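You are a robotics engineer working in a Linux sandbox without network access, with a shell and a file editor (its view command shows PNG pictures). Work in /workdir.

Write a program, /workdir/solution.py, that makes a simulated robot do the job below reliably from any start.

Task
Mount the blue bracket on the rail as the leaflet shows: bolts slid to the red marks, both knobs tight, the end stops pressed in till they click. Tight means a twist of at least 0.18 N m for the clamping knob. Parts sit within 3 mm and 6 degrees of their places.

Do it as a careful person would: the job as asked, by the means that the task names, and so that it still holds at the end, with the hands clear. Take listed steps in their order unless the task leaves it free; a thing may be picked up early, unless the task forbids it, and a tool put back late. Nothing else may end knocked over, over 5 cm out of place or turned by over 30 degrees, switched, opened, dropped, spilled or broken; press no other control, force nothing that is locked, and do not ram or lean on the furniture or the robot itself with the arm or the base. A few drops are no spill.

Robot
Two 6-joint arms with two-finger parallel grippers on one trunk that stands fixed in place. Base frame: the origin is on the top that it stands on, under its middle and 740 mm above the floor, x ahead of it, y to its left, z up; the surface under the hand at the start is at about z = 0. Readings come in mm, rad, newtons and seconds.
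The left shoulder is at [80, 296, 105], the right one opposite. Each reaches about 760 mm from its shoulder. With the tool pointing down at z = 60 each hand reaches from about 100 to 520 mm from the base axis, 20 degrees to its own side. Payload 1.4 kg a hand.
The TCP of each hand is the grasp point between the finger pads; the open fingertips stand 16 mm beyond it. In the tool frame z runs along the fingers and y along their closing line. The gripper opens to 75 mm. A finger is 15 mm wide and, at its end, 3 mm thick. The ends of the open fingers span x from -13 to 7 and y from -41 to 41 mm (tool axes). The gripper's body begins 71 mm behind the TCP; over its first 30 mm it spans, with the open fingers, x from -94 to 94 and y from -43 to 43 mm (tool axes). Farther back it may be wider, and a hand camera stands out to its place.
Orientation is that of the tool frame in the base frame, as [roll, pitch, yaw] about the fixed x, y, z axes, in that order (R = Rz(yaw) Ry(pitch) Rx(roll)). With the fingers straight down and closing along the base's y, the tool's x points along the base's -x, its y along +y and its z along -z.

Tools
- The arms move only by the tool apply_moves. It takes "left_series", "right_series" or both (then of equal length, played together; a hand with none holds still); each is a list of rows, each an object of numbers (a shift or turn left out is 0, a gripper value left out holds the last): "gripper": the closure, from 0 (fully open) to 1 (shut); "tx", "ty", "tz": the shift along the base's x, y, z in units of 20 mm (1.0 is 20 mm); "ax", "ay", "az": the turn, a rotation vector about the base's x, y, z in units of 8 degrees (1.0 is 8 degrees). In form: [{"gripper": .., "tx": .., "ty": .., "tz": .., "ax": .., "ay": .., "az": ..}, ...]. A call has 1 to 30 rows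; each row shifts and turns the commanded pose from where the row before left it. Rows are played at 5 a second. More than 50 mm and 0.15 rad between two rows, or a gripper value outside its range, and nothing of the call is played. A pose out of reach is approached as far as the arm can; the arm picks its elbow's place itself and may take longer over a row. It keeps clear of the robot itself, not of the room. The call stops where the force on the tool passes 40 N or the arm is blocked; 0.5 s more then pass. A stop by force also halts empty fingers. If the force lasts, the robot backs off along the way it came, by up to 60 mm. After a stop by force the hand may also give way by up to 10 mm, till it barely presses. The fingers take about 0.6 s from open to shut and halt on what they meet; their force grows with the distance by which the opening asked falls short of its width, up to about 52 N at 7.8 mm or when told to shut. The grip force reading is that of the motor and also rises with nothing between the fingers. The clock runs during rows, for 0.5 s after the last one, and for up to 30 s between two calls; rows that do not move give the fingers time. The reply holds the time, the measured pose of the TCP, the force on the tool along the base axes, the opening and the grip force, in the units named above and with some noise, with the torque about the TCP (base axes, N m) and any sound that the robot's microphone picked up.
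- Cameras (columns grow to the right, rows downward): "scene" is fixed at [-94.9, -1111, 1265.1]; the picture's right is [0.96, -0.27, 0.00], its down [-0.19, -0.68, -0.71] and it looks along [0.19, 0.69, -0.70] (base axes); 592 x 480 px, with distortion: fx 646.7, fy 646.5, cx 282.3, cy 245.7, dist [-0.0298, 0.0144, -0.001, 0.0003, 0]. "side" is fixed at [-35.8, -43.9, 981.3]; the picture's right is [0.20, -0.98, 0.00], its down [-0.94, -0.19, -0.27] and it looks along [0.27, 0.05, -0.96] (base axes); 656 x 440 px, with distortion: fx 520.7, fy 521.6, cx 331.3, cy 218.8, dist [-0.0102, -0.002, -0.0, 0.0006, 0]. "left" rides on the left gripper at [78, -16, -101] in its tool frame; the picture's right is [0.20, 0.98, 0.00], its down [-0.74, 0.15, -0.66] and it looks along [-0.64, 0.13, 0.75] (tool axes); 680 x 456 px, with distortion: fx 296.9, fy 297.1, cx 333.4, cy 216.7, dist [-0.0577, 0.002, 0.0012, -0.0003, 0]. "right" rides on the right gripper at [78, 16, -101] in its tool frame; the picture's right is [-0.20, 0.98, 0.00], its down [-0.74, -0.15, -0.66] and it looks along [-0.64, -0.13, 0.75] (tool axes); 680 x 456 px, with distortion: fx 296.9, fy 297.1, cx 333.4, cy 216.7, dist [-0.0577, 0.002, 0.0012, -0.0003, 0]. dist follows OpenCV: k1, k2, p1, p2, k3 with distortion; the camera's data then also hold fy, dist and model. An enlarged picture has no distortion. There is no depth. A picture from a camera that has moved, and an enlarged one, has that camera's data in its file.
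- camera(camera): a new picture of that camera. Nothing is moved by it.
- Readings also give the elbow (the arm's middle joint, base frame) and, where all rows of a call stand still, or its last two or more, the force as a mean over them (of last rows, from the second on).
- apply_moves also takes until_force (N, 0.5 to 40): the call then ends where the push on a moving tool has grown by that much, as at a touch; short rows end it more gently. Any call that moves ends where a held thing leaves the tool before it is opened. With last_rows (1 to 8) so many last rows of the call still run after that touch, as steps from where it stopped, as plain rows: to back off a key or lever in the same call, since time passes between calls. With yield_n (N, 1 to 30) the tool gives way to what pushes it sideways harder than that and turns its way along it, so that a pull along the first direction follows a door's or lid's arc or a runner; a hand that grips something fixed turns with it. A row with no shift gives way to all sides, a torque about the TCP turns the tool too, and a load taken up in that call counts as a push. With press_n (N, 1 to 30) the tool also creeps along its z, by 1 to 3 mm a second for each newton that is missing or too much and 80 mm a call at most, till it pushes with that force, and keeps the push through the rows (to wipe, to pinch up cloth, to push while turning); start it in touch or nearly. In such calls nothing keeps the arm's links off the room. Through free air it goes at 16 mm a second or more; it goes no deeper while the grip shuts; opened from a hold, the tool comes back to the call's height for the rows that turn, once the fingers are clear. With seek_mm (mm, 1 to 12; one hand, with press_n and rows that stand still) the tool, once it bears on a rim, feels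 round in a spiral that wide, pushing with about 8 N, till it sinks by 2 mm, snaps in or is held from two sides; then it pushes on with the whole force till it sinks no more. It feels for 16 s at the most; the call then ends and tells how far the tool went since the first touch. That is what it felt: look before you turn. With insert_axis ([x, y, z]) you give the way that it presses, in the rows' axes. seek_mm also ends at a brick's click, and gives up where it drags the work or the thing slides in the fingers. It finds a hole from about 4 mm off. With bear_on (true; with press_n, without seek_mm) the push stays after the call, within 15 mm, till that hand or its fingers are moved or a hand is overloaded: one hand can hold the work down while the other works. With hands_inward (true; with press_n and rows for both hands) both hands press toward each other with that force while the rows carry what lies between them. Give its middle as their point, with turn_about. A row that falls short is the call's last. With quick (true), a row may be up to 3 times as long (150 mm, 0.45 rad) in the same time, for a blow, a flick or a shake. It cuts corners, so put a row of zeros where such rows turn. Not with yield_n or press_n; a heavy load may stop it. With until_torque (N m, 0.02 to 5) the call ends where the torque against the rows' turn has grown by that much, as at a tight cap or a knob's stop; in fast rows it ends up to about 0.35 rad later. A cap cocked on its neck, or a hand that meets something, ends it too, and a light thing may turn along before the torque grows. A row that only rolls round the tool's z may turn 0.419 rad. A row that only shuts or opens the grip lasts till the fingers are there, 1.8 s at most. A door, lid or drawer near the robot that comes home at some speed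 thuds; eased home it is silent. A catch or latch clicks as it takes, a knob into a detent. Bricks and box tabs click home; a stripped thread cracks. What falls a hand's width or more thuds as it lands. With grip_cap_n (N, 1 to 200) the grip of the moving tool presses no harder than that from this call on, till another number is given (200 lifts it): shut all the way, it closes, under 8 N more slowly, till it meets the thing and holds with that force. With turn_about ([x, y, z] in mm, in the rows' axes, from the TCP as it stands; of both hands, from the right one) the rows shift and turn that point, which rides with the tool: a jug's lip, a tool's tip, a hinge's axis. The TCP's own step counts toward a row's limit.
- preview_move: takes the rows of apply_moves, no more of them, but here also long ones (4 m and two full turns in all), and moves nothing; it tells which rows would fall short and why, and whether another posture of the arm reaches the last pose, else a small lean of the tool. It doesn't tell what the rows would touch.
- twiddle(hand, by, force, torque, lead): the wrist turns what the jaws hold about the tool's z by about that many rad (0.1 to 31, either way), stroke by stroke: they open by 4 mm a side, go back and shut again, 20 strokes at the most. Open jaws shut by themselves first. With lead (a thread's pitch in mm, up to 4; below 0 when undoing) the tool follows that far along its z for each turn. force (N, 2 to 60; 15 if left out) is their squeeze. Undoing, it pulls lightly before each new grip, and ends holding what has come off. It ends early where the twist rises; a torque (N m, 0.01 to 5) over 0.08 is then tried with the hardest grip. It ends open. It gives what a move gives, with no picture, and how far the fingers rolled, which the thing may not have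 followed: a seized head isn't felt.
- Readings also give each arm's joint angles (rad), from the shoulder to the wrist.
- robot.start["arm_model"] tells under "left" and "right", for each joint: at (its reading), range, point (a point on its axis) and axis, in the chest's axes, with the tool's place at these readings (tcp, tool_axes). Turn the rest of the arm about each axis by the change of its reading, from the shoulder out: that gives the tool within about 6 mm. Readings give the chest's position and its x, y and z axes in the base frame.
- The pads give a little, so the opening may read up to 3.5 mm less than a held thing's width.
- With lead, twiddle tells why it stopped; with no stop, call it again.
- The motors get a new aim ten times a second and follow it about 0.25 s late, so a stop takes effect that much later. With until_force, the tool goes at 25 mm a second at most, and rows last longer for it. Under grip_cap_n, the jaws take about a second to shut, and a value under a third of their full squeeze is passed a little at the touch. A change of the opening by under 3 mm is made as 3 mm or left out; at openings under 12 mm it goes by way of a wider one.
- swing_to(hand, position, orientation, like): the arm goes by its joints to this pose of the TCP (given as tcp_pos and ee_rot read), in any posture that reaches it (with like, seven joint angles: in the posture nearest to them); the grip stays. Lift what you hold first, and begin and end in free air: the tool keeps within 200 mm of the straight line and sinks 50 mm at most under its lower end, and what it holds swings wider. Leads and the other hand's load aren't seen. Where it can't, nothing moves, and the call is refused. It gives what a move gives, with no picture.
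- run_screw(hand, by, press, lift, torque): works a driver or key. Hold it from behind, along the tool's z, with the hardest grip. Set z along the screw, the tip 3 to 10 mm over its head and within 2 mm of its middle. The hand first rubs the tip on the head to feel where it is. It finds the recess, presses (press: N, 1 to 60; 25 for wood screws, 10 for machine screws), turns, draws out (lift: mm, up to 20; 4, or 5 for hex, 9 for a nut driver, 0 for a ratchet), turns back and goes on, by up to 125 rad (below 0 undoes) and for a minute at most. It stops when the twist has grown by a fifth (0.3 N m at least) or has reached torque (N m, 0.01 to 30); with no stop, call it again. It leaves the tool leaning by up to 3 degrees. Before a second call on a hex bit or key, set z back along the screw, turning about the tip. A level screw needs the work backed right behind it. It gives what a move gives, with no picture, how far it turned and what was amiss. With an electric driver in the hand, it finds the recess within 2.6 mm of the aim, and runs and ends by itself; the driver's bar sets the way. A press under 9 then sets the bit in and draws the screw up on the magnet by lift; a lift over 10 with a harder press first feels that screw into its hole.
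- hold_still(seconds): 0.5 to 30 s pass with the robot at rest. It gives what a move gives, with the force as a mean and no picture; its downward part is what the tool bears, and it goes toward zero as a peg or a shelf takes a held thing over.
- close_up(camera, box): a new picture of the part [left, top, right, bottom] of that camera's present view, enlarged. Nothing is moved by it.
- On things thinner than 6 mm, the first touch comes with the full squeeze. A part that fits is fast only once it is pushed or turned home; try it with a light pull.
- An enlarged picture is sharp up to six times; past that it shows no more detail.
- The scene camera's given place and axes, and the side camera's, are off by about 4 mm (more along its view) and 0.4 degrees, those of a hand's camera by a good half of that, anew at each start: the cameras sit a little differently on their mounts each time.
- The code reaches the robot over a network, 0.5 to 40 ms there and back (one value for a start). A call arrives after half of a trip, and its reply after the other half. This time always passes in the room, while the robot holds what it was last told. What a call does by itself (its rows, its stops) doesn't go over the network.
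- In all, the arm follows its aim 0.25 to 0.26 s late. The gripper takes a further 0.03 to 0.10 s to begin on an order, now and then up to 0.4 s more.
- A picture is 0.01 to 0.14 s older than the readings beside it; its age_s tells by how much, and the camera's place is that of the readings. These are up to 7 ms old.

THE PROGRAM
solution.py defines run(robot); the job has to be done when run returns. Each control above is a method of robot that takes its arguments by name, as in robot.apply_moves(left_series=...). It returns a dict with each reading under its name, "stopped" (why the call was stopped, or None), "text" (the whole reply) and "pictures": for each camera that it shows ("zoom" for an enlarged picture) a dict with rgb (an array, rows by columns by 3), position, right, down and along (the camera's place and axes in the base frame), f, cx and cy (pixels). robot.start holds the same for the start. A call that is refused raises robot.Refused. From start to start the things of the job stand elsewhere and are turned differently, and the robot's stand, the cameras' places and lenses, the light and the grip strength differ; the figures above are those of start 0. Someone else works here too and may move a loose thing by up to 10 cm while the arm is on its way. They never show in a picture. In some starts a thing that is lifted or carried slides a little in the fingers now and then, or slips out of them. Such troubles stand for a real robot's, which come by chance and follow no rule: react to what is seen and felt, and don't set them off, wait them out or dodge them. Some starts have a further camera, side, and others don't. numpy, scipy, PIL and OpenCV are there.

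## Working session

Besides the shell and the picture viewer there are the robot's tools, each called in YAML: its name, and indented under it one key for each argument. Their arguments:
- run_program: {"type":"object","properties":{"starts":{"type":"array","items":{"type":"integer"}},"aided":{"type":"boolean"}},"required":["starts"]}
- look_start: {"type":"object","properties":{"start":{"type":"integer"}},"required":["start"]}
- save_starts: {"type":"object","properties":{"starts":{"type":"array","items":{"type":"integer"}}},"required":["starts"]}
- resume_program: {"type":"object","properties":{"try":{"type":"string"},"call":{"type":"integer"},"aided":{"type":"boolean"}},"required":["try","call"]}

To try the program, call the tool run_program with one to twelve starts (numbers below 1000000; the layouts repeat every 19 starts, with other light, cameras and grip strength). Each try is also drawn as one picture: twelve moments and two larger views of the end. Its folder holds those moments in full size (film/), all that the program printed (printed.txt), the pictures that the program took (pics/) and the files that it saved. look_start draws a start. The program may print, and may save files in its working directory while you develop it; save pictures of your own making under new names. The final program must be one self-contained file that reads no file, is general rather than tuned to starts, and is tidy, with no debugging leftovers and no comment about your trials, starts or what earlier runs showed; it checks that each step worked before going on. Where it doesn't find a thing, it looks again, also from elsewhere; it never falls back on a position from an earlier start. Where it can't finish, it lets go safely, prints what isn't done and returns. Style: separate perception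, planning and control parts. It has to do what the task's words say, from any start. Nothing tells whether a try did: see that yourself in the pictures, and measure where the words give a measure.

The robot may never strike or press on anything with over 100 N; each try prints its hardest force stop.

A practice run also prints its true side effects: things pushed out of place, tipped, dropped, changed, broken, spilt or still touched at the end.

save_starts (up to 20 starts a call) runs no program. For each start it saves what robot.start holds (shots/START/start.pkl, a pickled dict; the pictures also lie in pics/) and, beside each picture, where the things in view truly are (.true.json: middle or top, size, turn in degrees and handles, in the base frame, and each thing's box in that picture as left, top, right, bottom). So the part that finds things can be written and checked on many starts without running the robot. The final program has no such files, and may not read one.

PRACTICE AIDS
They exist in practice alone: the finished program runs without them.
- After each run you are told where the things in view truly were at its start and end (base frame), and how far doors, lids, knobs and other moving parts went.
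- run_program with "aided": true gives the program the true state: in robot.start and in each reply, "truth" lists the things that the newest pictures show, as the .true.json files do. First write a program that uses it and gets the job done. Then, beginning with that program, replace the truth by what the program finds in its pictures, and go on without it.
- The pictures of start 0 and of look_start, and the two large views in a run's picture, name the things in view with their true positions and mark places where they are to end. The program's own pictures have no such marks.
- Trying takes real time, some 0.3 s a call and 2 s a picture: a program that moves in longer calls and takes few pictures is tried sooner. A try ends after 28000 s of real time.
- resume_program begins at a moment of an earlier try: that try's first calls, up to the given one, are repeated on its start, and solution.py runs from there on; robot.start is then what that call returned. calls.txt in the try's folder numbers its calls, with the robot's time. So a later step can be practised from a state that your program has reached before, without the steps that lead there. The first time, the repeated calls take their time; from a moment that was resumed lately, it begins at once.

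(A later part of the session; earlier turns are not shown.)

```bash
cd /workdir && cat src/c_perception.py
```

```text
# =============================================================================
# PERCEPTION: colours, coarse search and exact fits of known shapes in pictures
# =============================================================================

CREASE = np.cos(50 * DEG)
SHAPE_ERROR = 0.12
HELD_SPREAD = (1.2, 0.5, 1.2, 0.012, 0.025, 0.05)
SLIPPED_SPREAD = (3, 1, 4, 0.04, 0.2, 0.15)
FAINT = 0.4   # how much an edge counts that parts no colours


def chroma(image):
    """Warmth runs from blue over grey to wood; hue from gold over wood and brown to red."""
    red, green, blue = np.moveaxis(np.log(image + np.float32(8)), -1, 0)
    return red - blue, red - 2 * green + blue


def wood_chroma(picture):
    """The table's warmth, hue and brightness, from a picture whose upper half shows mostly the table."""
    image = picture["rgb"][:len(picture["rgb"]) // 2]
    warmth, hue = chroma(image)
    wooden = warmth > 0.7 * np.percentile(warmth, 75)
    return tuple(float(np.median(values[wooden])) for values in (warmth, hue, image.max(2)))


def colour_evidence(image, wood):
    """For each colour, how likely each pixel is to show it."""
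    warmth, hue = chroma(image)
    hue, level = hue - wood[1], image.max(2)
    maps = np.full((WOOD + 1, *level.shape), 0.5, np.float32)
    maps[RED] = expit((hue - 0.45) / 0.05) * expit((warmth - 0.2) / 0.05)
    maps[GOLD] = expit((-hue - 0.25) / 0.04) * expit((warmth - 0.2) / 0.05)
    maps[BLUE] = expit((-warmth - 0.25) / 0.05)
    grey = expit((0.55 * wood[0] - warmth) / 0.04) * (1 - maps[BLUE])
    maps[DARK] = grey * (0.4 + 0.6 * expit((110 - level) / 12))
    maps[METAL] = grey * expit((level - 75) / 10)
    wooden = np.clip(1 - grey - maps[RED] - maps[GOLD] - maps[BLUE], 0, 1)
    maps[DARK] += wooden * 0.6 * expit((0.4 - level / wood[2]) / 0.05)   # black gloss mirrors the wood
    maps[BROWN] = wooden * expit((hue - 0.09) / 0.025)
    maps[WOOD] = wooden
    return maps


def stated_pose(picture):
    axes = np.array([picture["right"], picture["down"], picture["along"]], float).T
    return pose(Rotation.from_matrix(axes).as_matrix(), picture["position"])


def sample(image, pixels, outside=None):
    pixels = pixels.astype(np.float32)
    border = cv2.BORDER_REPLICATE if outside is None else cv2.BORDER_CONSTANT
    return cv2.remap(image, pixels[..., 0], pixels[..., 1], cv2.INTER_LINEAR, borderMode=border,
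                     borderValue=outside or 0)


class Lens:
    """A camera's place and its projection."""

    def __init__(self, picture, camera_pose):
        self.pose, self.focal = camera_pose, float(picture["f"])
        self.middle = np.array([picture["cx"], picture["cy"]], float)
        self.size = np.array(picture["rgb"].shape[1::-1])

    @property
    def eye(self):
        return self.pose[:3, 3]

    def project(self, points):
        local = transform(inverse(self.pose), points)
        return local[..., :2] / np.maximum(local[..., 2:], 1) * self.focal + self.middle

    def rays(self, pixels):
        return unit(np.c_[(pixels - self.middle) / self.focal, np.ones(len(pixels))]) @ self.pose[:3, :3].T

    def on_level(self, pixels, height):
        rays = self.rays(pixels)
        return self.eye + rays * ((height - self.eye[2]) / np.minimum(rays[:, 2:], -1e-3))

    def shows(self, points, margin=4):
        pixels = self.project(points)
        ahead = (points - self.eye) @ self.pose[:3, 2] > 10
        return ahead & (pixels > margin).all(-1) & (pixels < self.size - margin).all(-1)


class View(Lens):
    """A picture without distortion, with its colours and the bodies of the hand that took it."""

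    def __init__(self, picture, camera_pose, wood, hand):
        super().__init__(picture, camera_pose)
        rgb, self.hand = np.ascontiguousarray(picture["rgb"]), hand
        if picture.get("dist") is not None:
            old, new = (np.array([[self.focal, 0, self.middle[0]], [0, fy, self.middle[1]], [0, 0, 1]])
                        for fy in (picture.get("fy", self.focal), self.focal))
            rgb = cv2.undistort(rgb, old, np.array(picture["dist"], float), None, new)
        self.image = cv2.GaussianBlur(rgb.astype(np.float32), (0, 0), 0.7)
        self.colours = colour_evidence(self.image, wood)

    def silhouette(self, bodies, height=-np.inf):
        """The colour that the solids which rise above a height give each pixel; later ones cover earlier ones."""
        canvas = np.zeros(self.size[::-1], np.uint8)
        for shape, T in bodies:
            for edges, colour in facets(shape, T, self.eye):
                corners = self.ahead(edges)
                if len(corners) and edges[..., 2].max() > height:
                    paint(canvas, self.project(corners), colour)
        return canvas

    def ahead(self, edges):
        """The ends of the parts of these edges that lie before the camera."""
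        depth = (edges - self.eye) @ self.pose[:3, 2] - 20
        cut = depth.prod(1) < 0
        share = depth[cut, :1] / (depth[cut, :1] - depth[cut, 1:])
        return np.vstack([edges[depth >= 0], edges[cut, 0] + share * (edges[cut, 1] - edges[cut, 0])])

    def hidden(self, others, colour=-1, height=-np.inf, margin=2):
        """Where a thing of this colour and at this height can't be told from the other bodies and the hand."""
        taller = (self.silhouette(others, height) > 0) | (self.silhouette(self.hand) > 0)
        return grown(taller | (self.silhouette(others) == colour), margin)


def grown(mask, margin):
    return cv2.dilate(mask.astype(np.uint8), np.ones((2 * margin + 1,) * 2)) > 0


def paint(canvas, pixels, value):
    hull = cv2.convexHull(np.int32(np.clip(pixels, -100000, 100000) * 16))
    cv2.fillConvexPoly(canvas, hull, int(value), shift=4)


def looks_grey(normals, rays):
    """Polished steel looks grey only where it mirrors what is above the table."""
    slope = (rays * normals).sum(-1)
    return (slope < 0) & (rays[..., 2] > 2 * slope * normals[..., 2])


def facets(shape, T, eye):
    """The edges and colour of each solid, and after a polished one those of its faces that look grey."""
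    for solid in shape.solids:
        edges = transform(T, solid.edges)
        yield edges, solid.colour
        if solid.colour == MIRROR:
            for plane in solid.planes:
                face = edges[(abs(solid.edges @ plane[:3] + plane[3]) < 1e-6).all(1)]
                if looks_grey(T[:3, :3] @ plane[:3], unit(face.mean((0, 1)) - eye)):
                    yield face, METAL


def cast(bodies, eye, rays):
    """The first hit of each ray: distance, normal, colour and the number of the body."""
    n = len(rays)
    depth, normal, colour, owner = np.full(n, np.inf), np.zeros((n, 3)), np.zeros(n, int), np.full(n, -1)
    for k, (shape, T) in enumerate(bodies):
        d, facing, c = shape.cast(transform(inverse(T), eye), rays @ T[:3, :3])
        first = d < depth
        depth[first], normal[first], colour[first], owner[first] = d[first], facing[first] @ T[:3, :3].T, c[first], k
    colour[(colour == MIRROR) & looks_grey(normal, rays)] = METAL
    return depth, normal, colour, owner


class Outline:
    """Points on the visible edges of a shape, and the picture's edges within reach of each."""

    def __init__(self, shape, T, view, others, reach, spacing=4):
        self.view = view
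        points, across = self.spread(shape, T, spacing)
        placed = transform(T, points)
        pixels, distance = view.project(placed), length(placed - view.eye)
        beside = view.rays(np.r_[pixels - 0.4 * across, pixels + 0.4 * across])
        depth, normal, colour, owner = (a.reshape(2, len(points), *a.shape[1:])
                                        for a in cast([(shape, T), *others, *view.hand], view.eye, beside))
        slack, own = 0.3 + 2.4 * distance / view.focal, owner == 0
        on_shape = (own & (abs(depth - distance) < slack)).any(0) | (own[0] != own[1])
        depth = np.minimum(depth, 1e6)
        marked = ((colour[0] != colour[1]) | ((normal[0] * normal[1]).sum(1) < CREASE)
                  | (abs(depth[0] - depth[1]) > 2 * slack + 1))
        use = on_shape & marked & (np.minimum(depth.max(0), (depth + 2.5 * own).min(0)) > distance - slack)
        self.points, self.pixels, self.across = points[use], pixels[use], across[use]
        colours = np.where(own | (colour[0] == colour[1]), colour, UNKNOWN)[:, use]
        self.plain = np.where((colours[0] == colours[1]) | (colours <= MIRROR).all(0), FAINT, 1)
        self.offsets, self.weights = np.zeros((2, 0, 1))
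        if use.any():
            self.match(colours, reach)

    def spread(self, shape, T, spacing):
        """Evenly spaced points on contours and creases, and the direction across each in the picture."""
        eye = transform(inverse(T), self.view.eye)
        facing = np.einsum("ekj,ej->ek", shape.edge_normals, eye - shape.edges[:, 0]) > 0
        crease = (shape.edge_normals[:, 0] * shape.edge_normals[:, 1]).sum(1) < CREASE
        contour = (facing[:, 0] != facing[:, 1]) & ~shape.edge_of_hole
        edges = shape.edges[contour | crease & (facing.any(1) | shape.edge_of_hole)]
        ends = self.view.project(transform(T, edges))
        run = ends[:, 1] - ends[:, 0]
        total = np.r_[0, np.cumsum(np.minimum(length(run), 1200))]
        at = np.arange(spacing / 2, total[-1], spacing)
        k = np.searchsorted(total, at) - 1
        share = (at - total[k]) / (total[k + 1] - total[k])
        points = edges[k, 0] + share[:, None] * (edges[k, 1] - edges[k, 0])
        shown = self.view.shows(transform(T, points))
        return points[shown], (unit(run[k])[:, ::-1] * (-1, 1))[shown]

    def match(self, colours, reach):
        """Weigh the edges across each point by their contrast and by the colours on their sides."""
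        steps = np.arange(-reach - 2, reach + 3)
        line = self.pixels[:, None] + steps[:, None] * self.across[:, None]
        along = 1.5 * self.across[:, None, ::-1] * (1, -1)
        profile = sum(sample(self.view.image, line + k * along) for k in (-1, 0, 1)) / 3
        slope = length(profile[:, 2:] - profile[:, :-2]) / 2
        before, here, after = slope[:, :-2], slope[:, 1:-1], slope[:, 2:]
        peak = (here >= before) & (here > after)
        self.offsets = steps[2:-2] + peak * 0.5 * (before - after) / np.minimum(before - 2 * here + after, -1e-6)
        contrast = (here / (length(profile[:, 2:-2]) + 60)) ** 2
        column, row = np.moveaxis(np.clip(np.rint(line), 0, self.view.size - 1).astype(int), -1, 0)
        evidence = self.view.colours[colours[..., None], row, column]
        rise = evidence[..., 4:] - evidence[..., :-4]
        fitting = np.where(self.plain[:, None] < 1, 0.7, np.clip(0.45 + rise[1] - rise[0], 0.1, 1))
        self.weights = peak * fitting * contrast / (contrast + 0.05 ** 2)

    def pull(self, T, pivot, blur):
        """Per point: how far the nearby edges lie, how well they show, and its motion per twist."""
        placed, view = transform(T, self.points), self.view
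        gaps = self.offsets - ((view.project(placed) - self.pixels) * self.across).sum(1)[:, None]
        near = self.weights * np.exp(-0.5 * (gaps / blur) ** 2)
        total = near.sum(1)
        local = transform(inverse(view.pose), placed)
        gain = np.c_[self.across, -(self.across * local[:, :2]).sum(1) / local[:, 2]] * view.focal / local[:, 2:]
        gain = gain @ view.pose[:3, :3].T
        return ((near * gaps).sum(1) / np.maximum(total, 1e-9), total / (total + 0.15) * np.sqrt(near.max(1)),
                np.c_[gain, np.cross(placed - pivot, gain)])


@dataclass
class Sighting:
    pose: np.ndarray
    support: float        # the share of its outline that lies on edges of the picture
    strain: float         # how far it is from where it was expected, in squared spreads
    colouring: float = 0  # how much better its colour fits inside it than around it
    shown: float = 0      # the share of it that nothing hides

    @property
    def score(self):
        return self.support + 0.4 * self.colouring - 0.005 * min(self.strain, 16)


def best_of(sightings):
    return max(sightings, key=lambda sighting: sighting.score)


def fit(shape, T, views, others, spread, frame=None, reaches=(12, 6, 3)):
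    """Move a shape from T until its edges lie on the pictures' edges.

    The six spreads say how far it may be off, along and about the axes of the frame. Its distance
    from the camera is judged by its size, which is trusted only as far as the shape is exact.
    """
    start = frame = pose(p=transform(T, shape.centre)) if frame is None else frame
    in_frame, axes = inverse(frame) @ T, np.kron(np.eye(2), frame[:3, :3])
    doubt = np.r_[transform(T, shape.centre) - views[0].eye, 0, 0, 0] * SHAPE_ERROR / shape.radius
    stiffness = np.linalg.inv(axes @ np.diag(np.square(spread)) @ axes.T + np.outer(doubt, doubt))
    for reach in reaches:
        outlines = [Outline(shape, frame @ in_frame, view, others, reach) for view in views]
        if sum(len(outline.points) for outline in outlines) < 12:
            return Sighting(T, 0.0, 0.0)
        for blur in np.array([0.5, 0.5, 0.4, 0.4, 0.3, 0.3]) * reach:
            gap, weight, motion = map(np.concatenate,
                                      zip(*[o.pull(frame @ in_frame, frame[:3, 3], blur) for o in outlines]))
            weighted = motion.T * weight / (6 * blur ** 2)
            frame = nudged(frame, np.linalg.solve(weighted @ motion + stiffness,
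                                                  weighted @ gap + stiffness @ difference(start, frame)))
    off, plain = difference(start, frame), np.concatenate([outline.plain for outline in outlines])
    frame = nudged(frame, doubt * (doubt @ stiffness @ off))
    return Sighting(frame @ in_frame, float(np.average(weight, weights=plain)), float(off @ stiffness @ off))


def colouring(kind, T, view, hidden):
    """The evidence for a thing's colours inside its silhouette less that around it, and the share of it that shows."""
    painted = view.silhouette([(kind.shape, T)])
    band = max(3, int(3 * view.focal / length(T[:3, 3] - view.eye)))
    inside, around = (painted > MIRROR) & ~hidden, grown(painted, band) & (painted == 0) & ~hidden
    if inside.sum() < 20:
        return 0.0, 0.0
    own = view.colours[(painted[inside], *np.nonzero(inside))].mean()
    beside = view.colours[kind.colour][around].mean() if around.any() else 0
    return float(own - beside), float(1 - hidden[painted > 0].mean())


def edge_directions(image, faint):
    """Two maps that hold the doubled angle of the edge at each pixel, as a vector as long as the edge is clear."""
    image = cv2.GaussianBlur(np.float32(image), (0, 0), 1.0)
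    down, right = np.gradient(np.atleast_3d(image), axis=(0, 1))
    xx, yy, xy = ((a * b).sum(2) for a, b in ((right, right), (down, down), (right, down)))
    return [xx_yy / (xx + yy + faint ** 2) for xx_yy in (xx - yy, 2 * xy)]


def coarse_poses(kind, views, hidden, seed, radius):
    """Match a thing's colours and edges on a level plane: for each rest, matches and poses, the best first.

    The seed is a point of the top that the thing lies on, within the radius of its middle.
    """
    shape, eye = kind.shape, views[0].eye
    colours = sorted({kind.colour} | {solid.colour for solid in shape.solids} - {MIRROR})
    step, level = shape.radius / 30, seed[2] + (shape.centre[2] - shape.low[2])
    half, reach = 45, int(radius / step) + 1
    ticks = np.arange(-half - reach, half + reach + 1) * step
    plane = np.dstack([*np.meshgrid(ticks + seed[0], ticks + seed[1]), np.full((len(ticks),) * 2, level)])
    maps = seen = 0
    for view, covered in zip(views, hidden):
        pixels = view.project(plane)
        shown = sample(np.float32(~covered), pixels, 0)
        edges = edge_directions(np.log(sample(view.image, pixels) + 20), 0.06)
        maps = maps + shown * np.array([sample(view.colours[colour], pixels) - 0.4 for colour in colours] + edges)
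        seen = seen + shown
    maps = maps / np.maximum(seen, 1)
    for rest in kind.rests:
        found, span = [], 2 * np.pi / (kind.folds if rest[1] % 180 == 0 else 1)
        for yaw in np.arange(0, span - 1e-6, min(10 * DEG, 7 / shape.radius)):
            T, canvas = kind.resting(rest, yaw, seed), np.zeros((2 * half + 1,) * 2, np.uint8)
            for edges, colour in facets(shape, T, eye):
                rays = edges.reshape(-1, 3) - eye
                shadow = eye + rays * (level - eye[2]) / np.minimum(rays[:, 2:], -1)
                paint(canvas, (shadow - seed)[:, :2] / step + half, colour)
            rim = edge_directions(np.dstack([canvas > UNKNOWN, canvas > MIRROR]), 0.3)
            templates = np.float32([canvas == colour for colour in colours] + [2 * part for part in rim])
            match = sum(cv2.matchTemplate(*pair, cv2.TM_CCORR) for pair in zip(maps, templates))
            _, best, _, at = cv2.minMaxLoc(match)
            found.append((best, moved(T, np.r_[(np.array(at) - reach) * step, 0])))
        yield sorted(found, key=lambda pair: -pair[0])


def pose_gap(kind, A, B):
    """How far the corners of a thing are apart between two poses, its symmetry aside."""
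    corners = kind.shape.corners
    return length(transform(A @ kind.alike(), corners) - transform(B, corners)).max(1).min()


def nearest_alike(kind, T, like):
    """Of the poses that look the same as T, the one turned most like another."""
    alike = T @ kind.alike()
    return alike[(alike[:, :3, :3] * like[:3, :3]).sum((1, 2)).argmax()]


def locate(kind, views, others, seed, radius, spread, tries=3, reach=2.5):
    """The best sighting of a thing that lies in any of its ways within a radius of the seed."""
    def from_pose(T):
        found = sight(kind, T, views, others, spread, reach=reach, hidden=hidden[0])
        core = transform(found.pose, 0.7 * kind.shape.corners + 0.3 * kind.shape.centre)
        found.support *= min(1, found.shown / 0.6) * (room(core, 0, others, -np.inf) > -1.5)
        return found

    hidden = [view.hidden(others, kind.colour, seed[2] + 9) for view in views]
    ranked, starts = list(coarse_poses(kind, views, hidden, seed, radius)), []
    least = 0.7 * max(poses[0][0] for poses in ranked)
    for poses in ranked:
        own = []
        for match, T in poses:
            if match > least and len(own) < tries and all(pose_gap(kind, T, B) > kind.shape.radius / 12 for B in own):
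                own.append(T)
        starts += own
    if not starts:
        return Sighting(np.eye(4), 0.0, 0.0)
    best = best_of(map(from_pose, starts))
    again = best_of(from_pose(best.pose @ twin) for twin in (np.eye(4), *kind.twins))
    again.strain += best.strain
    return best_of([best, again])


def settled(kind, found, view, others):
    """The sighting with the part put level in its nearest way of lying, unless it is seen to lean."""
    T, centre = found.pose, transform(found.pose, kind.shape.centre)
    ups = np.vstack([kind.alike()[:, :3, :3] @ turn(axis, tilt * DEG)[2, :3] for axis, tilt in kind.rests])
    up = ups[(ups @ T[2, :3]).argmax()]
    if angle_between(up, T[2, :3]) > 15 * DEG:
        return found
    T = pose(aligning(T[:3, :3] @ up, Z) @ T[:3, :3])
    T = moved(T, centre - transform(T, kind.shape.centre))
    level = sight(kind, T, [view], others, (3, 3, 3, 0.008, 0.008, 0.1), reach=1.5)
    return level if level.support > found.support - 0.06 else found


def sight(kind, T, views, others, spread, frame=None, reach=2.5, hidden=None):
    """Fit a thing whose edges lie within a reach (in mm) of those at T, and judge the fit."""
    view = views[0]
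    scale = view.focal / length(transform(T, kind.shape.centre) - view.eye)
    finest = max(3, 0.8 * scale)
    widest = max(1.5 * finest, reach * scale)
    reaches = np.rint(np.geomspace(widest, finest, 2 + int(np.log2(widest / finest)))).astype(int)
    found = fit(kind.shape, T, views, others, spread, frame, reaches)
    if hidden is None:
        hidden = view.hidden(others, kind.colour, transform(T, kind.shape.centre)[2])
    found.colouring, found.shown = colouring(kind, found.pose, view, hidden)
    return found


def in_fingers(kind, T, view, others, pads):
    """The sighting of a part that is held at T, unless it is clearly seen to have slid or swung between the pads."""
    found = sight(kind, T, [view], others, HELD_SPREAD, pads)
    if found.support > 0.45 and found.strain < 6:
        return found
    slides = [shift(x, 0, z) @ turn(Y, tilt) for (x, z), tilt in itertools.product(
        ((0, 0), (0, 5), (0, -5), (4, 0), (-4, 0)), (-0.25, 0, 0.25))]
    slid = best_of(sight(kind, pads @ slide @ inverse(pads) @ T, [view], others, SLIPPED_SPREAD, pads, 4)
                   for slide in slides)
    again = sight(kind, slid.pose, [view], others, HELD_SPREAD, pads)
    clearly = 0.03 + 0.01 * pose_gap(kind, again.pose, found.pose)
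    return again if again.score > found.score + clearly and again.support > found.support + clearly / 2 else found


def patches(kind, view, hidden, level, least=0.1):
    """The places on a level plane of patches that have a thing's colour and about its size."""
    mask = ((view.colours[kind.colour] > 0.5) & ~hidden).astype(np.uint8)
    mask = cv2.morphologyEx(mask, cv2.MORPH_CLOSE, np.ones((3, 3)))
    _, _, stats, middles = cv2.connectedComponentsWithStats(mask)
    if len(stats) < 2:
        return np.zeros((0, 3))
    places = view.on_level(middles[1:], level)
    depth = (places - view.eye) @ view.pose[:3, 2]
    full = np.prod(np.sort(kind.shape.high - kind.shape.low)[1:])
    share = stats[1:, cv2.CC_STAT_AREA] * (depth / view.focal) ** 2 / full
    order = np.argsort(abs(np.log(share / 0.7)))
    return places[order][((share > least) & (share < 3))[order]]
```

```bash
cd /workdir && sed -n 1,300p src/d_planning.py
```

```text
# =============================================================================
# PLANNING: kinematics, clearance, viewpoints, paths, grasps and transfers
# =============================================================================

DOWN = turn(Y, np.pi)          # the tool pointing down, its camera towards the robot
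PAD = np.array([-1.0, 0, 0])   # the middle of the fingertips in the tool's x
JOINT_MARGIN = 0.07
WRIST = np.arange(6) >= 3
STIFFNESS = np.where(WRIST, 12500.0, 80000.0)   # of the joints, in N mm per rad
HARDEST_PUSH = 30.0
RAISE = 40.0                   # how far the hand comes down to a thing and goes up from it
SPARE_OPENING = 12.0
TURNING_OPENING = 37.5         # of the fingers as they go back round a knob
CELL = 10.0
CELLS = np.dstack(np.meshgrid(np.arange(0, 560, CELL), np.arange(-660, 660, CELL), [0.0], indexing="ij"))


class Trouble(Exception):
    """Something can't be done, or didn't go as planned."""


class Chain:
    """An arm's kinematics: a turning base, three parallel joints, then wrist yaw and roll."""

    def __init__(self, start, side):
        model = start["arm_model"][side]
        used = [k for k, axis in enumerate(model["axis"]) if any(axis)]
        chest = pose(np.array(start["chest axes"], float).T, start["chest position"])
        self.at, self.limits = np.array(model["at"])[used], np.array(model["range"])[used]
        self.points = transform(chest, np.array(model["point"])[used])
        self.axes = unit(np.array(model["axis"])[used] @ chest[:3, :3].T)
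        self.home = chest @ pose(Rotation.from_matrix(np.array(model["tool_axes"]).T).as_matrix(), model["tcp"])
        self.wrist = self.points[5] + self.axes[5] * ((self.points[4] - self.points[5]) @ self.axes[5])

    def corrected(self, stand, flange):
        """This chain with its stand and its tool moved a little."""
        chain = copy.copy(self)
        chain.points, chain.wrist = transform(stand, self.points), transform(stand, self.wrist)
        chain.axes, chain.home = self.axes @ stand[:3, :3].T, stand @ self.home @ flange
        return chain

    def forward(self, q, joints=6):
        """The tool's pose; for fewer joints, the motion that these give to the rest of the arm."""
        T = np.eye(4)
        for k in range(joints):
            T = T @ turn(self.axes[k], q[..., k] - self.at[k], self.points[k])
        return T @ self.home if joints == 6 else T

    def inverse(self, T):
        """The joint angles with the elbow up; NaN where the pose is too far."""
        (up, pitch, _, _, yaw, roll), (base, shoulder, elbow, hinge, _, _) = self.axes, self.points
        motion = T @ inverse(self.home)
        swing = angle_about(up, self.wrist - base, transform(motion, self.wrist) - base)
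        motion = turn(up, -swing, base) @ motion
        R = motion[..., :3, :3]
        aside = (np.arcsin(np.clip(R @ roll @ pitch, -1, 1)) - np.arcsin(roll @ pitch)) * np.sign(
            np.cross(yaw, roll) @ pitch)
        dip = angle_about(pitch, roll, R @ roll)
        rolled = angle_about(roll, pitch, (turn(yaw, -aside) @ turn(pitch, -dip))[..., :3, :3] @ R @ pitch)
        span = transform(motion, self.wrist) - transform(turn(pitch, dip), self.wrist - hinge) - shoulder
        upper, fore = elbow - shoulder, hinge - elbow
        cosine = (length(span) ** 2 - upper @ upper - fore @ fore) / (2 * length(upper) * length(fore))
        bend = np.arccos(np.where(abs(cosine) < 1, cosine, np.nan)) - angle_about(pitch, upper, fore)
        lean = angle_about(pitch, upper + transform(turn(pitch, bend), fore), span)
        return wrapped(self.at + np.stack([swing, lean, bend, dip - lean - bend, aside, rolled], -1))


def finger_points():
    """Points over the surface of the finger on the +y side, densest at the tip."""
    points = []
    for z in (16, 14.5, 11, 7, 3, -2.3, -8, -14, -20, -28, -35, -42, -48, -57, -70):
        x0, x1, y0, y1 = (np.interp(-z, -FINGER_CUTS[:, 0], FINGER_CUTS[:, k]) for k in range(1, 5))
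        points.append(grid(np.linspace(x0, x1, 2 + int((x1 - x0) / (6 + (16 - z) / 5))), (y0, y1), (z,)))
    return np.vstack(points)


FINGER_POINTS = finger_points()
HAND_BALLS = np.vstack([
    grid(np.linspace(-88, 2, 6), (-37, 0, 37), (-79,), (8,)),
    [(-44, 0, -110, 34), (-44, 0, -140, 34), (-44, 0, -170, 48), (10, 0, -122, 12), (45, 0, -118, 18)]])


def both_fingers(opening):
    half = np.asarray(opening)[..., None, None] / 2
    return np.concatenate([(FINGER_POINTS + half * Y) * (1, s, 1) for s in SIDES], -2)


class ArmModel:
    """What the planner knows of an arm.

    The robot reads and commands poses by the nominal chain. The planner works with the
    calibrated chain and with true joint angles, which are the readings plus offsets.
    """

    def __init__(self, chain, mount):
        self.nominal, self.chain, self.mount, self.offsets = chain, chain, mount, np.zeros(6)
        self.reading = chain.at

    @property
    def joints(self):
        return self.reading + self.offsets

    @property
    def tool(self):
        return self.chain.forward(self.joints)

    @property
    def base(self):
        return self.chain.points[0] * (1, 1, 0)

    def leeway(self, q):
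        """How far the joints are from their ends, truly or as read; negative or NaN when out of reach."""
        low, high = self.chain.limits.T + (np.maximum(self.offsets, 0), np.minimum(self.offsets, 0))
        return np.minimum(np.minimum(q - low, high - q).min(-1), q[..., 2] - 0.3) - JOINT_MARGIN

    def clearance(self, q, opening, bodies, floor=-500.0, load=None, table=0.0):
        """The least gap between the arm and the bodies; the fingertips may come close to the floor."""
        tool = self.chain.forward(q)
        fingers = transform(tool, both_fingers(np.broadcast_to(opening, q.shape[:-1])))
        allowance = 0.03 * (FINGERTIP - np.tile(FINGER_POINTS[:, 2], 2))
        tips = allowance < 0.3
        fingers[..., tips, 2] = np.maximum(fingers[..., tips, 2], np.asarray(floor)[..., None] + 5)
        balls = np.vstack([HAND_BALLS, np.r_[self.mount[:3, 3] - 12 * self.mount[:3, 2], 18]])
        if load is not None:
            balls = np.vstack([balls, np.c_[load, np.zeros(len(load))]])
        forearm = np.linspace(self.chain.points[2], self.chain.points[3], 5)[2:]
        points = [fingers, transform(tool, balls[:, :3]), transform(self.chain.forward(q, 3), forearm)]
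        return room(np.concatenate(points, -2), np.r_[allowance, balls[:, 3] + 3, np.full(3, 50)], bodies, table)

    def effort(self, tools, opening, bodies, floor=-500.0, least=1.0, leniency=0.0):
        """A cost for each tool pose: high near joint ends and obstacles, infinite where it can't be taken."""
        q = self.chain.inverse(tools)
        leeway, cost = self.leeway(q) + leniency * JOINT_MARGIN / 2, np.full(tools.shape[:-2], np.inf)
        ok = leeway > 0
        if ok.any():
            opening, floor = (np.broadcast_to(a, ok.shape)[ok] for a in (opening, floor))
            gap = self.clearance(q[ok], opening, bodies, floor) + leniency
            cost[ok] = np.where(gap > least, 8 / (1 + np.maximum(gap, 0)) + 0.1 / (0.03 + leeway[ok]), np.inf)
        return cost

    def levers(self, q):
        """How fast the fingertips sink as each joint turns."""
        tips = transform(self.chain.forward(q + 0.001 * np.eye(7, 6)), FINGERTIP * Z)
        return (tips[6, 2] - tips[:6, 2]) / 0.001

    def post_as_read(self):
        """The robot keeps clear of its post by its readings, so the post seems to stand there too."""
        tool = moved(turn(Z, heading(-self.base)) @ DOWN, (110, 0, 75))
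        return POST.shape, tool @ inverse(self.nominal.forward(self.chain.inverse(tool) - self.offsets))

    def ready(self, bearing):
        """A raised, drawn-in posture that faces the given way."""
        q = np.r_[0, -0.15, 1.55, 1.35, np.pi / 2, 0]
        swing = wrapped(bearing - heading(self.chain.wrist - self.base)) * self.chain.axes[0, 2]
        return q + np.r_[self.chain.at[0] + swing, np.zeros(5)]

    def line(self, A, B, step):
        """Joint angles along the straight way of the tool from A to B."""
        twist = difference(B, A)
        rows = int(max(length(twist[:3]), 150 * length(twist[3:])) / step) + 1
        return self.chain.inverse(nudged(A, np.linspace(0, 1, rows + 1)[1:, None] * twist))

    def path(self, start, goal, opening, bodies, load=None):
        """The corners of a clear way between two postures, or None."""
        far = length((self.chain.forward(start) - self.chain.forward(goal))[:3, 3]) > 50

        def lifts(q):
            drawn_in = np.r_[q[0], self.ready(0)[1:5], q[5]]
            raised = [q - (0, angle, 0, 0, 0, 0) for angle in (0, 0.12, 0.3)]
            return [r for r in raised if not far or self.chain.forward(r)[2, 3] > 100] + [drawn_in]

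        wanted = min(15, self.clearance(np.array([start, goal]), opening, bodies, load=load).min() - 1)
        ways = [np.array([start, a, b, goal]) for a in lifts(start) for b in lifts(goal)]
        for way in sorted(ways, key=lambda way: length(np.diff(way, axis=0)).sum()):
            dense = np.vstack([np.linspace(a, b, 2 + int(abs(b - a).max() / 0.03)) for a, b in zip(way, way[1:])])
            if self.clearance(dense, opening, bodies, load=load).min() >= wanted:
                return way
        return None

    def viewpoints(self, target, distance, opening, bodies, screens, least):
        """Postures, best first, from which the camera sees a point clear of the fingers."""
        yaw, pitch, roll = grid(np.arange(0, 360, 15), (-15, 0, 15, 30), (-25, 0, 25)).T * DEG
        tools = turn(Z, yaw) @ DOWN @ turn(Y, pitch) @ turn(X, roll)
        ray = unit(np.array([0, 0, 85]) - self.mount[:3, 3])
        tools = moved(tools, target - transform(tools, self.mount[:3, 3] + distance * ray))
        q, slant = self.chain.inverse(tools), angle_between(tools[:, :3, :3] @ ray, -Z)
        cost = self.effort(tools, opening, bodies, least=least) + 4 * slant ** 2 + 0.5 * length(q - self.joints)
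        for k in np.argsort(cost)[:np.isfinite(cost).sum()]:
            eye = transform(tools[k], self.mount[:3, 3])
            if cast(screens, eye, unit(target - eye)[None])[0][0] > distance - 25:
                yield q[k]


def far_apart(postures, start, count):
    """Some of the postures that differ as much as can be, in a short order from the start."""
    chosen, way = [start], [start]
    for _ in range(min(count, len(postures))):
        gaps = length((postures[:, None] - chosen) * (1.5, 2, 2, 2, 2, 0.6)).min(1)
        chosen.append(postures[gaps.argmax()])
    del chosen[0]
    while chosen:
        way.append(chosen.pop(length(np.array(chosen) - way[-1]).argmin()))
    return way[1:]


class Scene:
    """What is known of the table: the rail, the parts on it, loose parts and everything else."""

    def __init__(self, arms):
        self.arms = arms
        self.fixed = [Thing(POST, np.eye(4))] + [Thing(FOOT, pose(p=arm.base)) for arm in arms]
        self.leaflet = self.rail = None
        self.boards, self.loose = [], []
        self.bare = np.zeros(CELLS.shape[:2], bool)
        self.mounted = {}   # (kind, end): pose in the rail's frame

    def on_rail(self, rail=None, skip=()):
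        rail = self.rail if rail is None else rail
        return [(kind.shape, rail @ T) for (kind, end), T in self.mounted.items() if (kind, end) not in skip]

    def standing(self, skip=()):
        """Every body on the table; `skip` names loose things, boards or (kind, end) pairs to leave out."""
        things = self.fixed + self.boards + self.loose + ([self.leaflet] if self.leaflet else [])
        rail = [] if self.rail is None else [(RAIL.shape, self.rail)] + self.on_rail(skip=skip)
        return [thing.body for thing in things if thing not in skip] + rail

    def obstacles(self, arm, skip=()):
        """Until the leaflet has been seen, the far side of the table counts as taken."""
        unseen = [] if self.leaflet else [(LEAFLET.shape, shift(390, y) @ turn(Z, -np.pi / 2)) for y in (-200, 200)]
        parked = [(PARKED_ARM, pose(p=other.base)) for other in self.arms if other is not arm]
        return self.standing(skip) + unseen + parked + [arm.post_as_read()]

    def grounded(self, part):
        """A loose part's pose with the height that its place implies, and the height of the floor round it.

        An arm sees heights a little wrongly, but its fingers err alike; so this pose is only for planning.
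        """
        foot = part.centre * (1, 1, 0) + BOARD_TOP / 2 * Z
        outside = min([board.kind.shape.distance(transform(inverse(board.pose), foot[None]))[0]
                       for board in self.boards], default=np.inf)
        heights = [h for h in part.kind.heights if (outside < 5 if h else outside > -5.5)]
        height = min(heights, key=lambda h: abs(h - part.bottom))
        if part.bottom > height + 9:
            return part.pose, part.bottom
        return moved(part.pose, (height - part.bottom) * Z), min(height, BOARD_TOP)

    def adopt(self, part):
        """Count a loose part as mounted if it already sits on the rail in its own way; tells whether it does."""
        kind, T = part.kind, inverse(self.rail) @ part.pose
        end = 0 if kind is BRACKET else int(np.sign(T[0, 3]))
        T = nearest_alike(kind, T, place_of(kind, end))
        off, along = abs(difference(T, place_of(kind, end))), {BOLT: SLOT_END - MARK + 3, STOP: 12}.get(kind, 6)
        if (kind, end) in self.mounted or (off > (along, 3, 10 if kind is KNOB else 4, 0.15, 0.15, 0.3)).any():
            return False
        self.mounted[kind, end] = flattened(T) @ shift(z=T[2, 3])
        self.loose.remove(part)
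        return True

    def bolt_tip(self, end):
        """The tip of the bolt at one end, or the point midway between both, in the rail's frame."""
        tips = [transform(self.mounted[BOLT, side], BOLT_LENGTH * Z) for side in ((end,) if end else SIDES)]
        return np.mean(tips, 0) * (abs(end), abs(end) / 2, 1)

    def level(self, place):
        """The height of the highest part of the rail, or of what is on it, close to a place."""
        rays = unit(np.c_[grid((-8, 0, 8), (-8, 0, 8)), np.full(9, -1000.0)])
        depth = cast([(RAIL.shape, self.rail)] + self.on_rail(), np.r_[place[:2], 1000.0], rays)[0]
        return max(1000 - np.median(depth), 0.0)


class Grasps:
    """The ways to take a part, its symmetry aside, as tool poses in the part's frame."""

    STEP = 7.5

    def __init__(self, kind, *families):
        """Each family: the point pinched, the closing line's turn from y, width, depth past it, greatest lean."""
        rows = [(*family[:4], lean, number) for number, family in enumerate(families)
                for lean in np.arange(-family[4], family[4] + 1, self.STEP)]
        points, turns, widths, depths, leans, numbers = (np.array(column, float) for column in zip(*rows))
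        pads = PAD + (FINGERTIP - depths)[:, None] * Z
        tools = pose(rotation(turns * DEG), points) @ turn(Y, leans * DEG) @ DOWN @ pose(p=-pads)
        fits = np.array([kind.shape.distance(transform(tool, both_fingers(width + 2))).min() > 0
                         for tool, width in zip(tools, widths)])
        self.tools, self.widths, self.depths = tools[fits], widths[fits], depths[fits]
        self.lean_gap = np.where(numbers[:, None] == numbers, abs(leans[:, None] - leans), np.inf)[fits][:, fits]


GRASPS = {
    BOLT: Grasps(BOLT, *[((0, 0, 25.5), yaw * Z, 10, 6, 120) for yaw in range(0, 180, 30)]),
    BRACKET: Grasps(BRACKET, *[((0, 29, 32), yaw * Z, 5, 9, 15) for yaw in (0, 180)]),
    WASHER: Grasps(WASHER, ((0, 0, 2), 0 * Z, 24, 4, 0)),
    KNOB: Grasps(KNOB, ((0, 0, 18), 0 * Z, 31, 5.5, 180)),
    STOP: Grasps(STOP, ((0, 0, 8), 0 * Z, 32, 5, 180), ((0, 0, 8), 90 * Z, 14, 5, 180),
                 *[((0, 0, 4), 90 * s * X, 22, 5, 90) for s in SIDES])}
TURNING_GRASP = Grasps(KNOB, ((0, 0, 18), 0 * Z, 31, 3, 0)).tools[0]
```

```bash
cd /workdir && sed -n 301,520p src/d_planning.py
```

```text
def place_of(kind, end):
    """Where a part belongs, in the rail's frame."""
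    if kind is BRACKET:
        return shift(z=RAIL_TOP)
    if kind is STOP:
        return shift(end * STOP_PLACE, 0, RAIL_TOP)
    height = {BOLT: SLOT_FLOOR, WASHER: RAIL_TOP + PLATE, KNOB: RAIL_TOP + PLATE + WASHER_HEIGHT}[kind]
    return shift(end * MARK, 0, height)


def route_of(kind, end):
    """Poses, in the rail's frame, that a part passes on the way to its place."""
    place = place_of(kind, end)
    if kind is BOLT:
        return np.array([shift(end * x, 0, SLOT_FLOOR + z) for x, z in
                         ((LANDING, 30), (LANDING, 0), (SLOT_END, 0), (65, 0), (MARK, 0), (MARK, 30))])
    return pose(p=np.outer((40, 20, 4.5 if kind is WASHER else 0), Z)) @ place


def route_costs(arm, kind, route, grasps, widths, bodies, leniency=0.0):
    """For each symmetric turn of the part and each grasp: the cost of taking it along a route."""
    tools = route[:, None, None] @ kind.alike()[:, None] @ grasps
    lean = angle_between(tools[0, ..., :3, 2], -Z)
    cost, ok = np.full(lean.shape, np.inf), lean < (24 + 6 * leniency) * DEG
    openings = np.broadcast_to(widths, ok.shape)[ok] + 8
    efforts = arm.effort(tools[:, ok], openings, bodies, least=0.0, leniency=leniency)
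    cost[ok] = efforts.max(0) + 25 * lean[ok] ** 2
    return cost


def pick_costs(arm, kind, T, floor, bodies, spare=SPARE_OPENING, biases=()):
    """For each grasp of a part that lies on a floor: the cost and the tool's pose.

    `biases` pairs earlier transfers with an extra cost for grasps like theirs.
    """
    grasps = GRASPS[kind]
    tools = T @ kind.alike()[:, None] @ grasps.tools
    lean, skew = angle_between(tools[..., :3, 2], -Z), abs(tools[..., 2, 1])
    corners = FINGER_POINTS[FINGER_POINTS[:, 2] > 10]
    lowest = transform(tools, corners * (1, 0, 1))[..., 2].min(-1) - skew * (grasps.widths + spare) / 2
    back = np.maximum(floor + 0.6 - lowest, 0) / np.maximum(np.cos(lean), 0.1)
    tools = tools @ pose(p=-back[..., None] * Z)
    ok = (lean < 54 * DEG) & (skew < 0.3) & (grasps.depths - back > 1.2)
    cost = np.where(ok, 2 * lean ** 2 + 25 * skew ** 2 + 0.3 * back, np.inf)
    for lift, wider, share in ((0, spare, 1), (RAISE, spare, 0.3), (15, spare, 0), (0, 0, 0)):
        ok = np.isfinite(cost)
        openings = np.broadcast_to(grasps.widths, ok.shape)[ok] + wider
        effort = arm.effort(moved(tools[ok], lift * Z), openings, bodies, floor)
        cost[ok] += np.where(np.isfinite(effort), share * np.minimum(effort, 99), np.inf)
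    for earlier, extra in biases:
        cosine = (((T @ earlier.grasp)[:3, :3] * tools[..., :3, :3]).sum((-1, -2)) - 1) / 2
        cost += extra * (earlier.arm is arm) * (cosine > np.cos((18 if extra > 0 else 8) * DEG))
    best, each = cost.argmin(0), np.arange(cost.shape[1])
    return cost[best, each], tools[best, each]


def plan_stroke(arm, place, grasp, bodies):
    """The cost and the first and last angle of the best clockwise turn about a place's z in a grasp."""
    angles = -np.arange(72) * 10 * DEG
    q = arm.chain.inverse(place @ turn(Z, angles) @ grasp)
    free = (arm.leeway(q) > 0) & (abs(np.diff(q, axis=0, append=q[-1:])).max(1) < 0.5)
    gap = np.full(len(q), -np.inf)
    gap[free] = arm.clearance(q[free], TURNING_OPENING, bodies)
    runs = [(18 / span + np.interp(gap[k:k + span + 1].min(), (-0.5, 0.5, 2, 4), (99, 6, 1.2, 0)),
             angles[[k, k + span]]) for span in range(3, 16) for k in range(36)]
    return min(runs, key=lambda run: run[0])


def plan_turning(scene, end):
    """The arm that is best placed to turn a knob, and the first and last angle of its strokes."""
    place = scene.rail @ place_of(KNOB, end)
    plans = [plan_stroke(arm, place, TURNING_GRASP, scene.obstacles(arm, [(KNOB, end)])) for arm in scene.arms]
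    best = np.argmin([cost for cost, _ in plans])
    return scene.arms[best], plans[best][1]


def plan_presses(scene, end):
    """Arms and tool poses in an end stop's frame, best first, to press it in with the shut fingertips.

    A soft arm pushes by a command far past the touch, and that command too has to clear the robot's post.
    """
    yaw, pitch, roll = grid(np.arange(0, 360, 15), (-12, 0, 12), (-12, 0, 12)).T * DEG
    place = scene.rail @ place_of(STOP, end)
    tools = shift(z=STOP.shape.high[2]) @ turn(Z, yaw) @ DOWN @ turn(Y, pitch) @ turn(X, roll) @ shift(z=-FINGERTIP)
    plans = []
    for arm in scene.arms:
        bodies = scene.obstacles(arm, [(STOP, end)])
        cost = sum(arm.effort(place @ shift(z=z) @ tools, 0, bodies, least=4) for z in (0, RAISE))
        for k in np.flatnonzero(np.isfinite(cost)):
            q = arm.chain.inverse(place @ tools[k])
            command = q + HARDEST_PUSH * arm.levers(q) / STIFFNESS
            gap = arm.clearance(command, 0, [arm.post_as_read()], table=-500)
            if arm.leeway(command) > 0:
                plans.append((cost[k] + 25 * (pitch[k] ** 2 + roll[k] ** 2) + 0.3 * max(25 - gap, 0), arm, tools[k]))
    return [plan[1:] for plan in sorted(plans, key=lambda plan: plan[0])]


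def plan_slide(scene, kind, end):
    """An arm, a grasp and its width with which to slide a part on the rail to its place."""
    grasps, T = GRASPS[kind], scene.mounted[kind, end]
    route = scene.rail @ np.array([moved(T, RAISE * Z), T, place_of(kind, end)])
    costs = np.array([route_costs(arm, kind, route, grasps.tools, grasps.widths + 4,
                                  scene.obstacles(arm, [(kind, end)])) for arm in scene.arms])
    a, fold, g = np.unravel_index(costs.argmin(), costs.shape)
    if not np.isfinite(costs.min()):
        raise Trouble(f"no way to slide the {kind.name}")
    return scene.arms[a], kind.alike()[fold] @ grasps.tools[g], grasps.widths[g]


@dataclass
class Transfer:
    arm: ArmModel
    grasp: np.ndarray      # the tool's pose in the part's frame
    width: float
    opening: float         # of the fingers as they come down
    low: bool              # whether the fingertips belong on the floor
    cost: float
    end: int = 0           # the end of the rail that the part goes to
    relay: np.ndarray = None   # or the tool's pose where it is set down to be taken anew


def free_spots(scene, part, count=2):
    """Roomy places of bare table for a part: some for each arm, some that both reach."""
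    spots = CELLS[scene.bare] + 5 * Z
    bodies = scene.standing([part])
    gap = np.min([shape.distance(transform(inverse(T), spots)) for shape, T in bodies], 0)
    unseen = cv2.distanceTransform(np.pad(scene.bare, 1).astype(np.uint8), cv2.DIST_L2, 3)[1:-1, 1:-1]
    gap = np.minimum(gap, CELL * unseen[scene.bare] + 15) - part.kind.shape.radius
    strain = [np.maximum(abs(length(spots - arm.base) - 300) - 50, 0) for arm in scene.arms]
    chosen = []
    for awkward in (*strain, np.max(strain, 0)):
        worth = np.where(gap > 8, np.minimum(gap, 70) - 0.4 * awkward - 0.03 * length(spots - part.centre), -np.inf)
        for _ in range(count):
            for spot in chosen:
                worth[length(spots - spot) < 70] = -np.inf
            if len(spots) and np.isfinite(worth.max()):
                chosen.append(spots[worth.argmax()] * (1, 1, 0))
    return chosen


def resting_poses(scene, part):
    kind = part.kind
    return [kind.resting(rest, yaw, spot) for spot in free_spots(scene, part) for rest in kind.rests[:kind.firm]
            for yaw in np.arange(0, 360 / (1 if rest[1] else kind.folds), 30) * DEG]


def plan_set_down(scene, arm):
    """The tool's pose in which an arm can leave the part that it holds on the bare table."""
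    held = arm.held
    states = np.array(resting_poses(scene, Thing(held.kind, arm.tool @ held.pose))).reshape(-1, 1, 4, 4)
    tools = (states @ held.kind.alike() @ inverse(held.pose)).reshape(-1, 4, 4)
    cost = 8 * angle_between(tools[:, :3, 2], -Z) ** 2
    for lift in (3, RAISE):
        cost += arm.effort(moved(tools, lift * Z), arm.opening + SPARE_OPENING, scene.obstacles(arm), 0.0)
    if not np.isfinite(cost).any():
        raise Trouble(f"no place to set the {held.kind.name} down")
    return tools[cost.argmin()]


def plan_transfer(scene, part, ends, biases=(), spare=SPARE_OPENING):
    """The next move of a part: straight to the rail if it can go there, else to a better pose.

    Where there is no room for the fingers, they are opened less.
    """
    arms, kind, grasps = scene.arms, part.kind, GRASPS[part.kind]
    bodies = [scene.obstacles(arm, [part]) for arm in arms]
    T, floor = scene.grounded(part)
    picks = [pick_costs(arm, kind, T, floor, b, spare, biases) for arm, b in zip(arms, bodies)]
    pick, tools = map(np.array, zip(*picks))
    goal = np.array([[route_costs(arm, kind, scene.rail @ route_of(kind, end), grasps.tools, grasps.widths, b).min(0)
                      for arm, b in zip(arms, bodies)] for end in ends])
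    total, onward = pick + goal.min(0), None
    if not total.min() < 12 and np.isfinite(pick).any():
        onward, relays = relay_costs(scene, part, bodies, goal.min(0))
        total = pick + np.minimum(goal.min(0), onward)
    a, g = np.unravel_index(total.argmin(), total.shape)
    if not np.isfinite(total[a, g]):
        if spare < SPARE_OPENING:
            raise Trouble(f"no way to take the {kind.name}")
        return plan_transfer(scene, part, ends, biases, spare / 2)
    width, low = grasps.widths[g], transform(tools[a, g], both_fingers(grasps.widths[g]))[:, 2].min() < floor + 1.5
    transfer = Transfer(arms[a], inverse(T) @ tools[a, g], width, width + spare, low, total[a, g])
    if onward is not None and onward[a, g] < goal[:, a, g].min():
        transfer.relay = relays[a, g]
    else:
        transfer.end = ends[goal[:, a, g].argmin()]
    return transfer


def relay_costs(scene, part, bodies, goal):
    """For each arm and grasp: the cost to the rail by way of the table, and where to set the part down.

    A part may be set down a little tilted, since it settles by itself.
    """
    kind, grasps = part.kind, GRASPS[part.kind]
    states = resting_poses(scene, part)
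    if not states:
        return np.full(goal.shape, np.inf), None
    found = [[pick_costs(arm, kind, T, 0.0, b) for T in states] for arm, b in zip(scene.arms, bodies)]
    pick, tools = (np.array([[pair[k] for pair in row] for row in found]) for k in (0, 1))
    tilted = np.where(grasps.lean_gap <= 2 * grasps.STEP, (grasps.lean_gap / 6) ** 2, np.inf)
    like = np.array([[(row + tilted).argmin(1) for row in rows] for rows in pick])
    put = np.take_along_axis(pick, like, 2) + tilted[np.arange(len(tilted)), like] + 5
    onward = np.full(goal.shape, np.inf)
    for _ in range(4):
        remaining = (pick + np.minimum(goal, onward)[:, None]).min((0, 2))
        via = put + remaining[:, None]
        onward = via.min(1)
    arm, grasp = np.indices(goal.shape)
    state = via.argmin(1)
    return onward, tools[arm, state, like[arm, state, grasp]]
```

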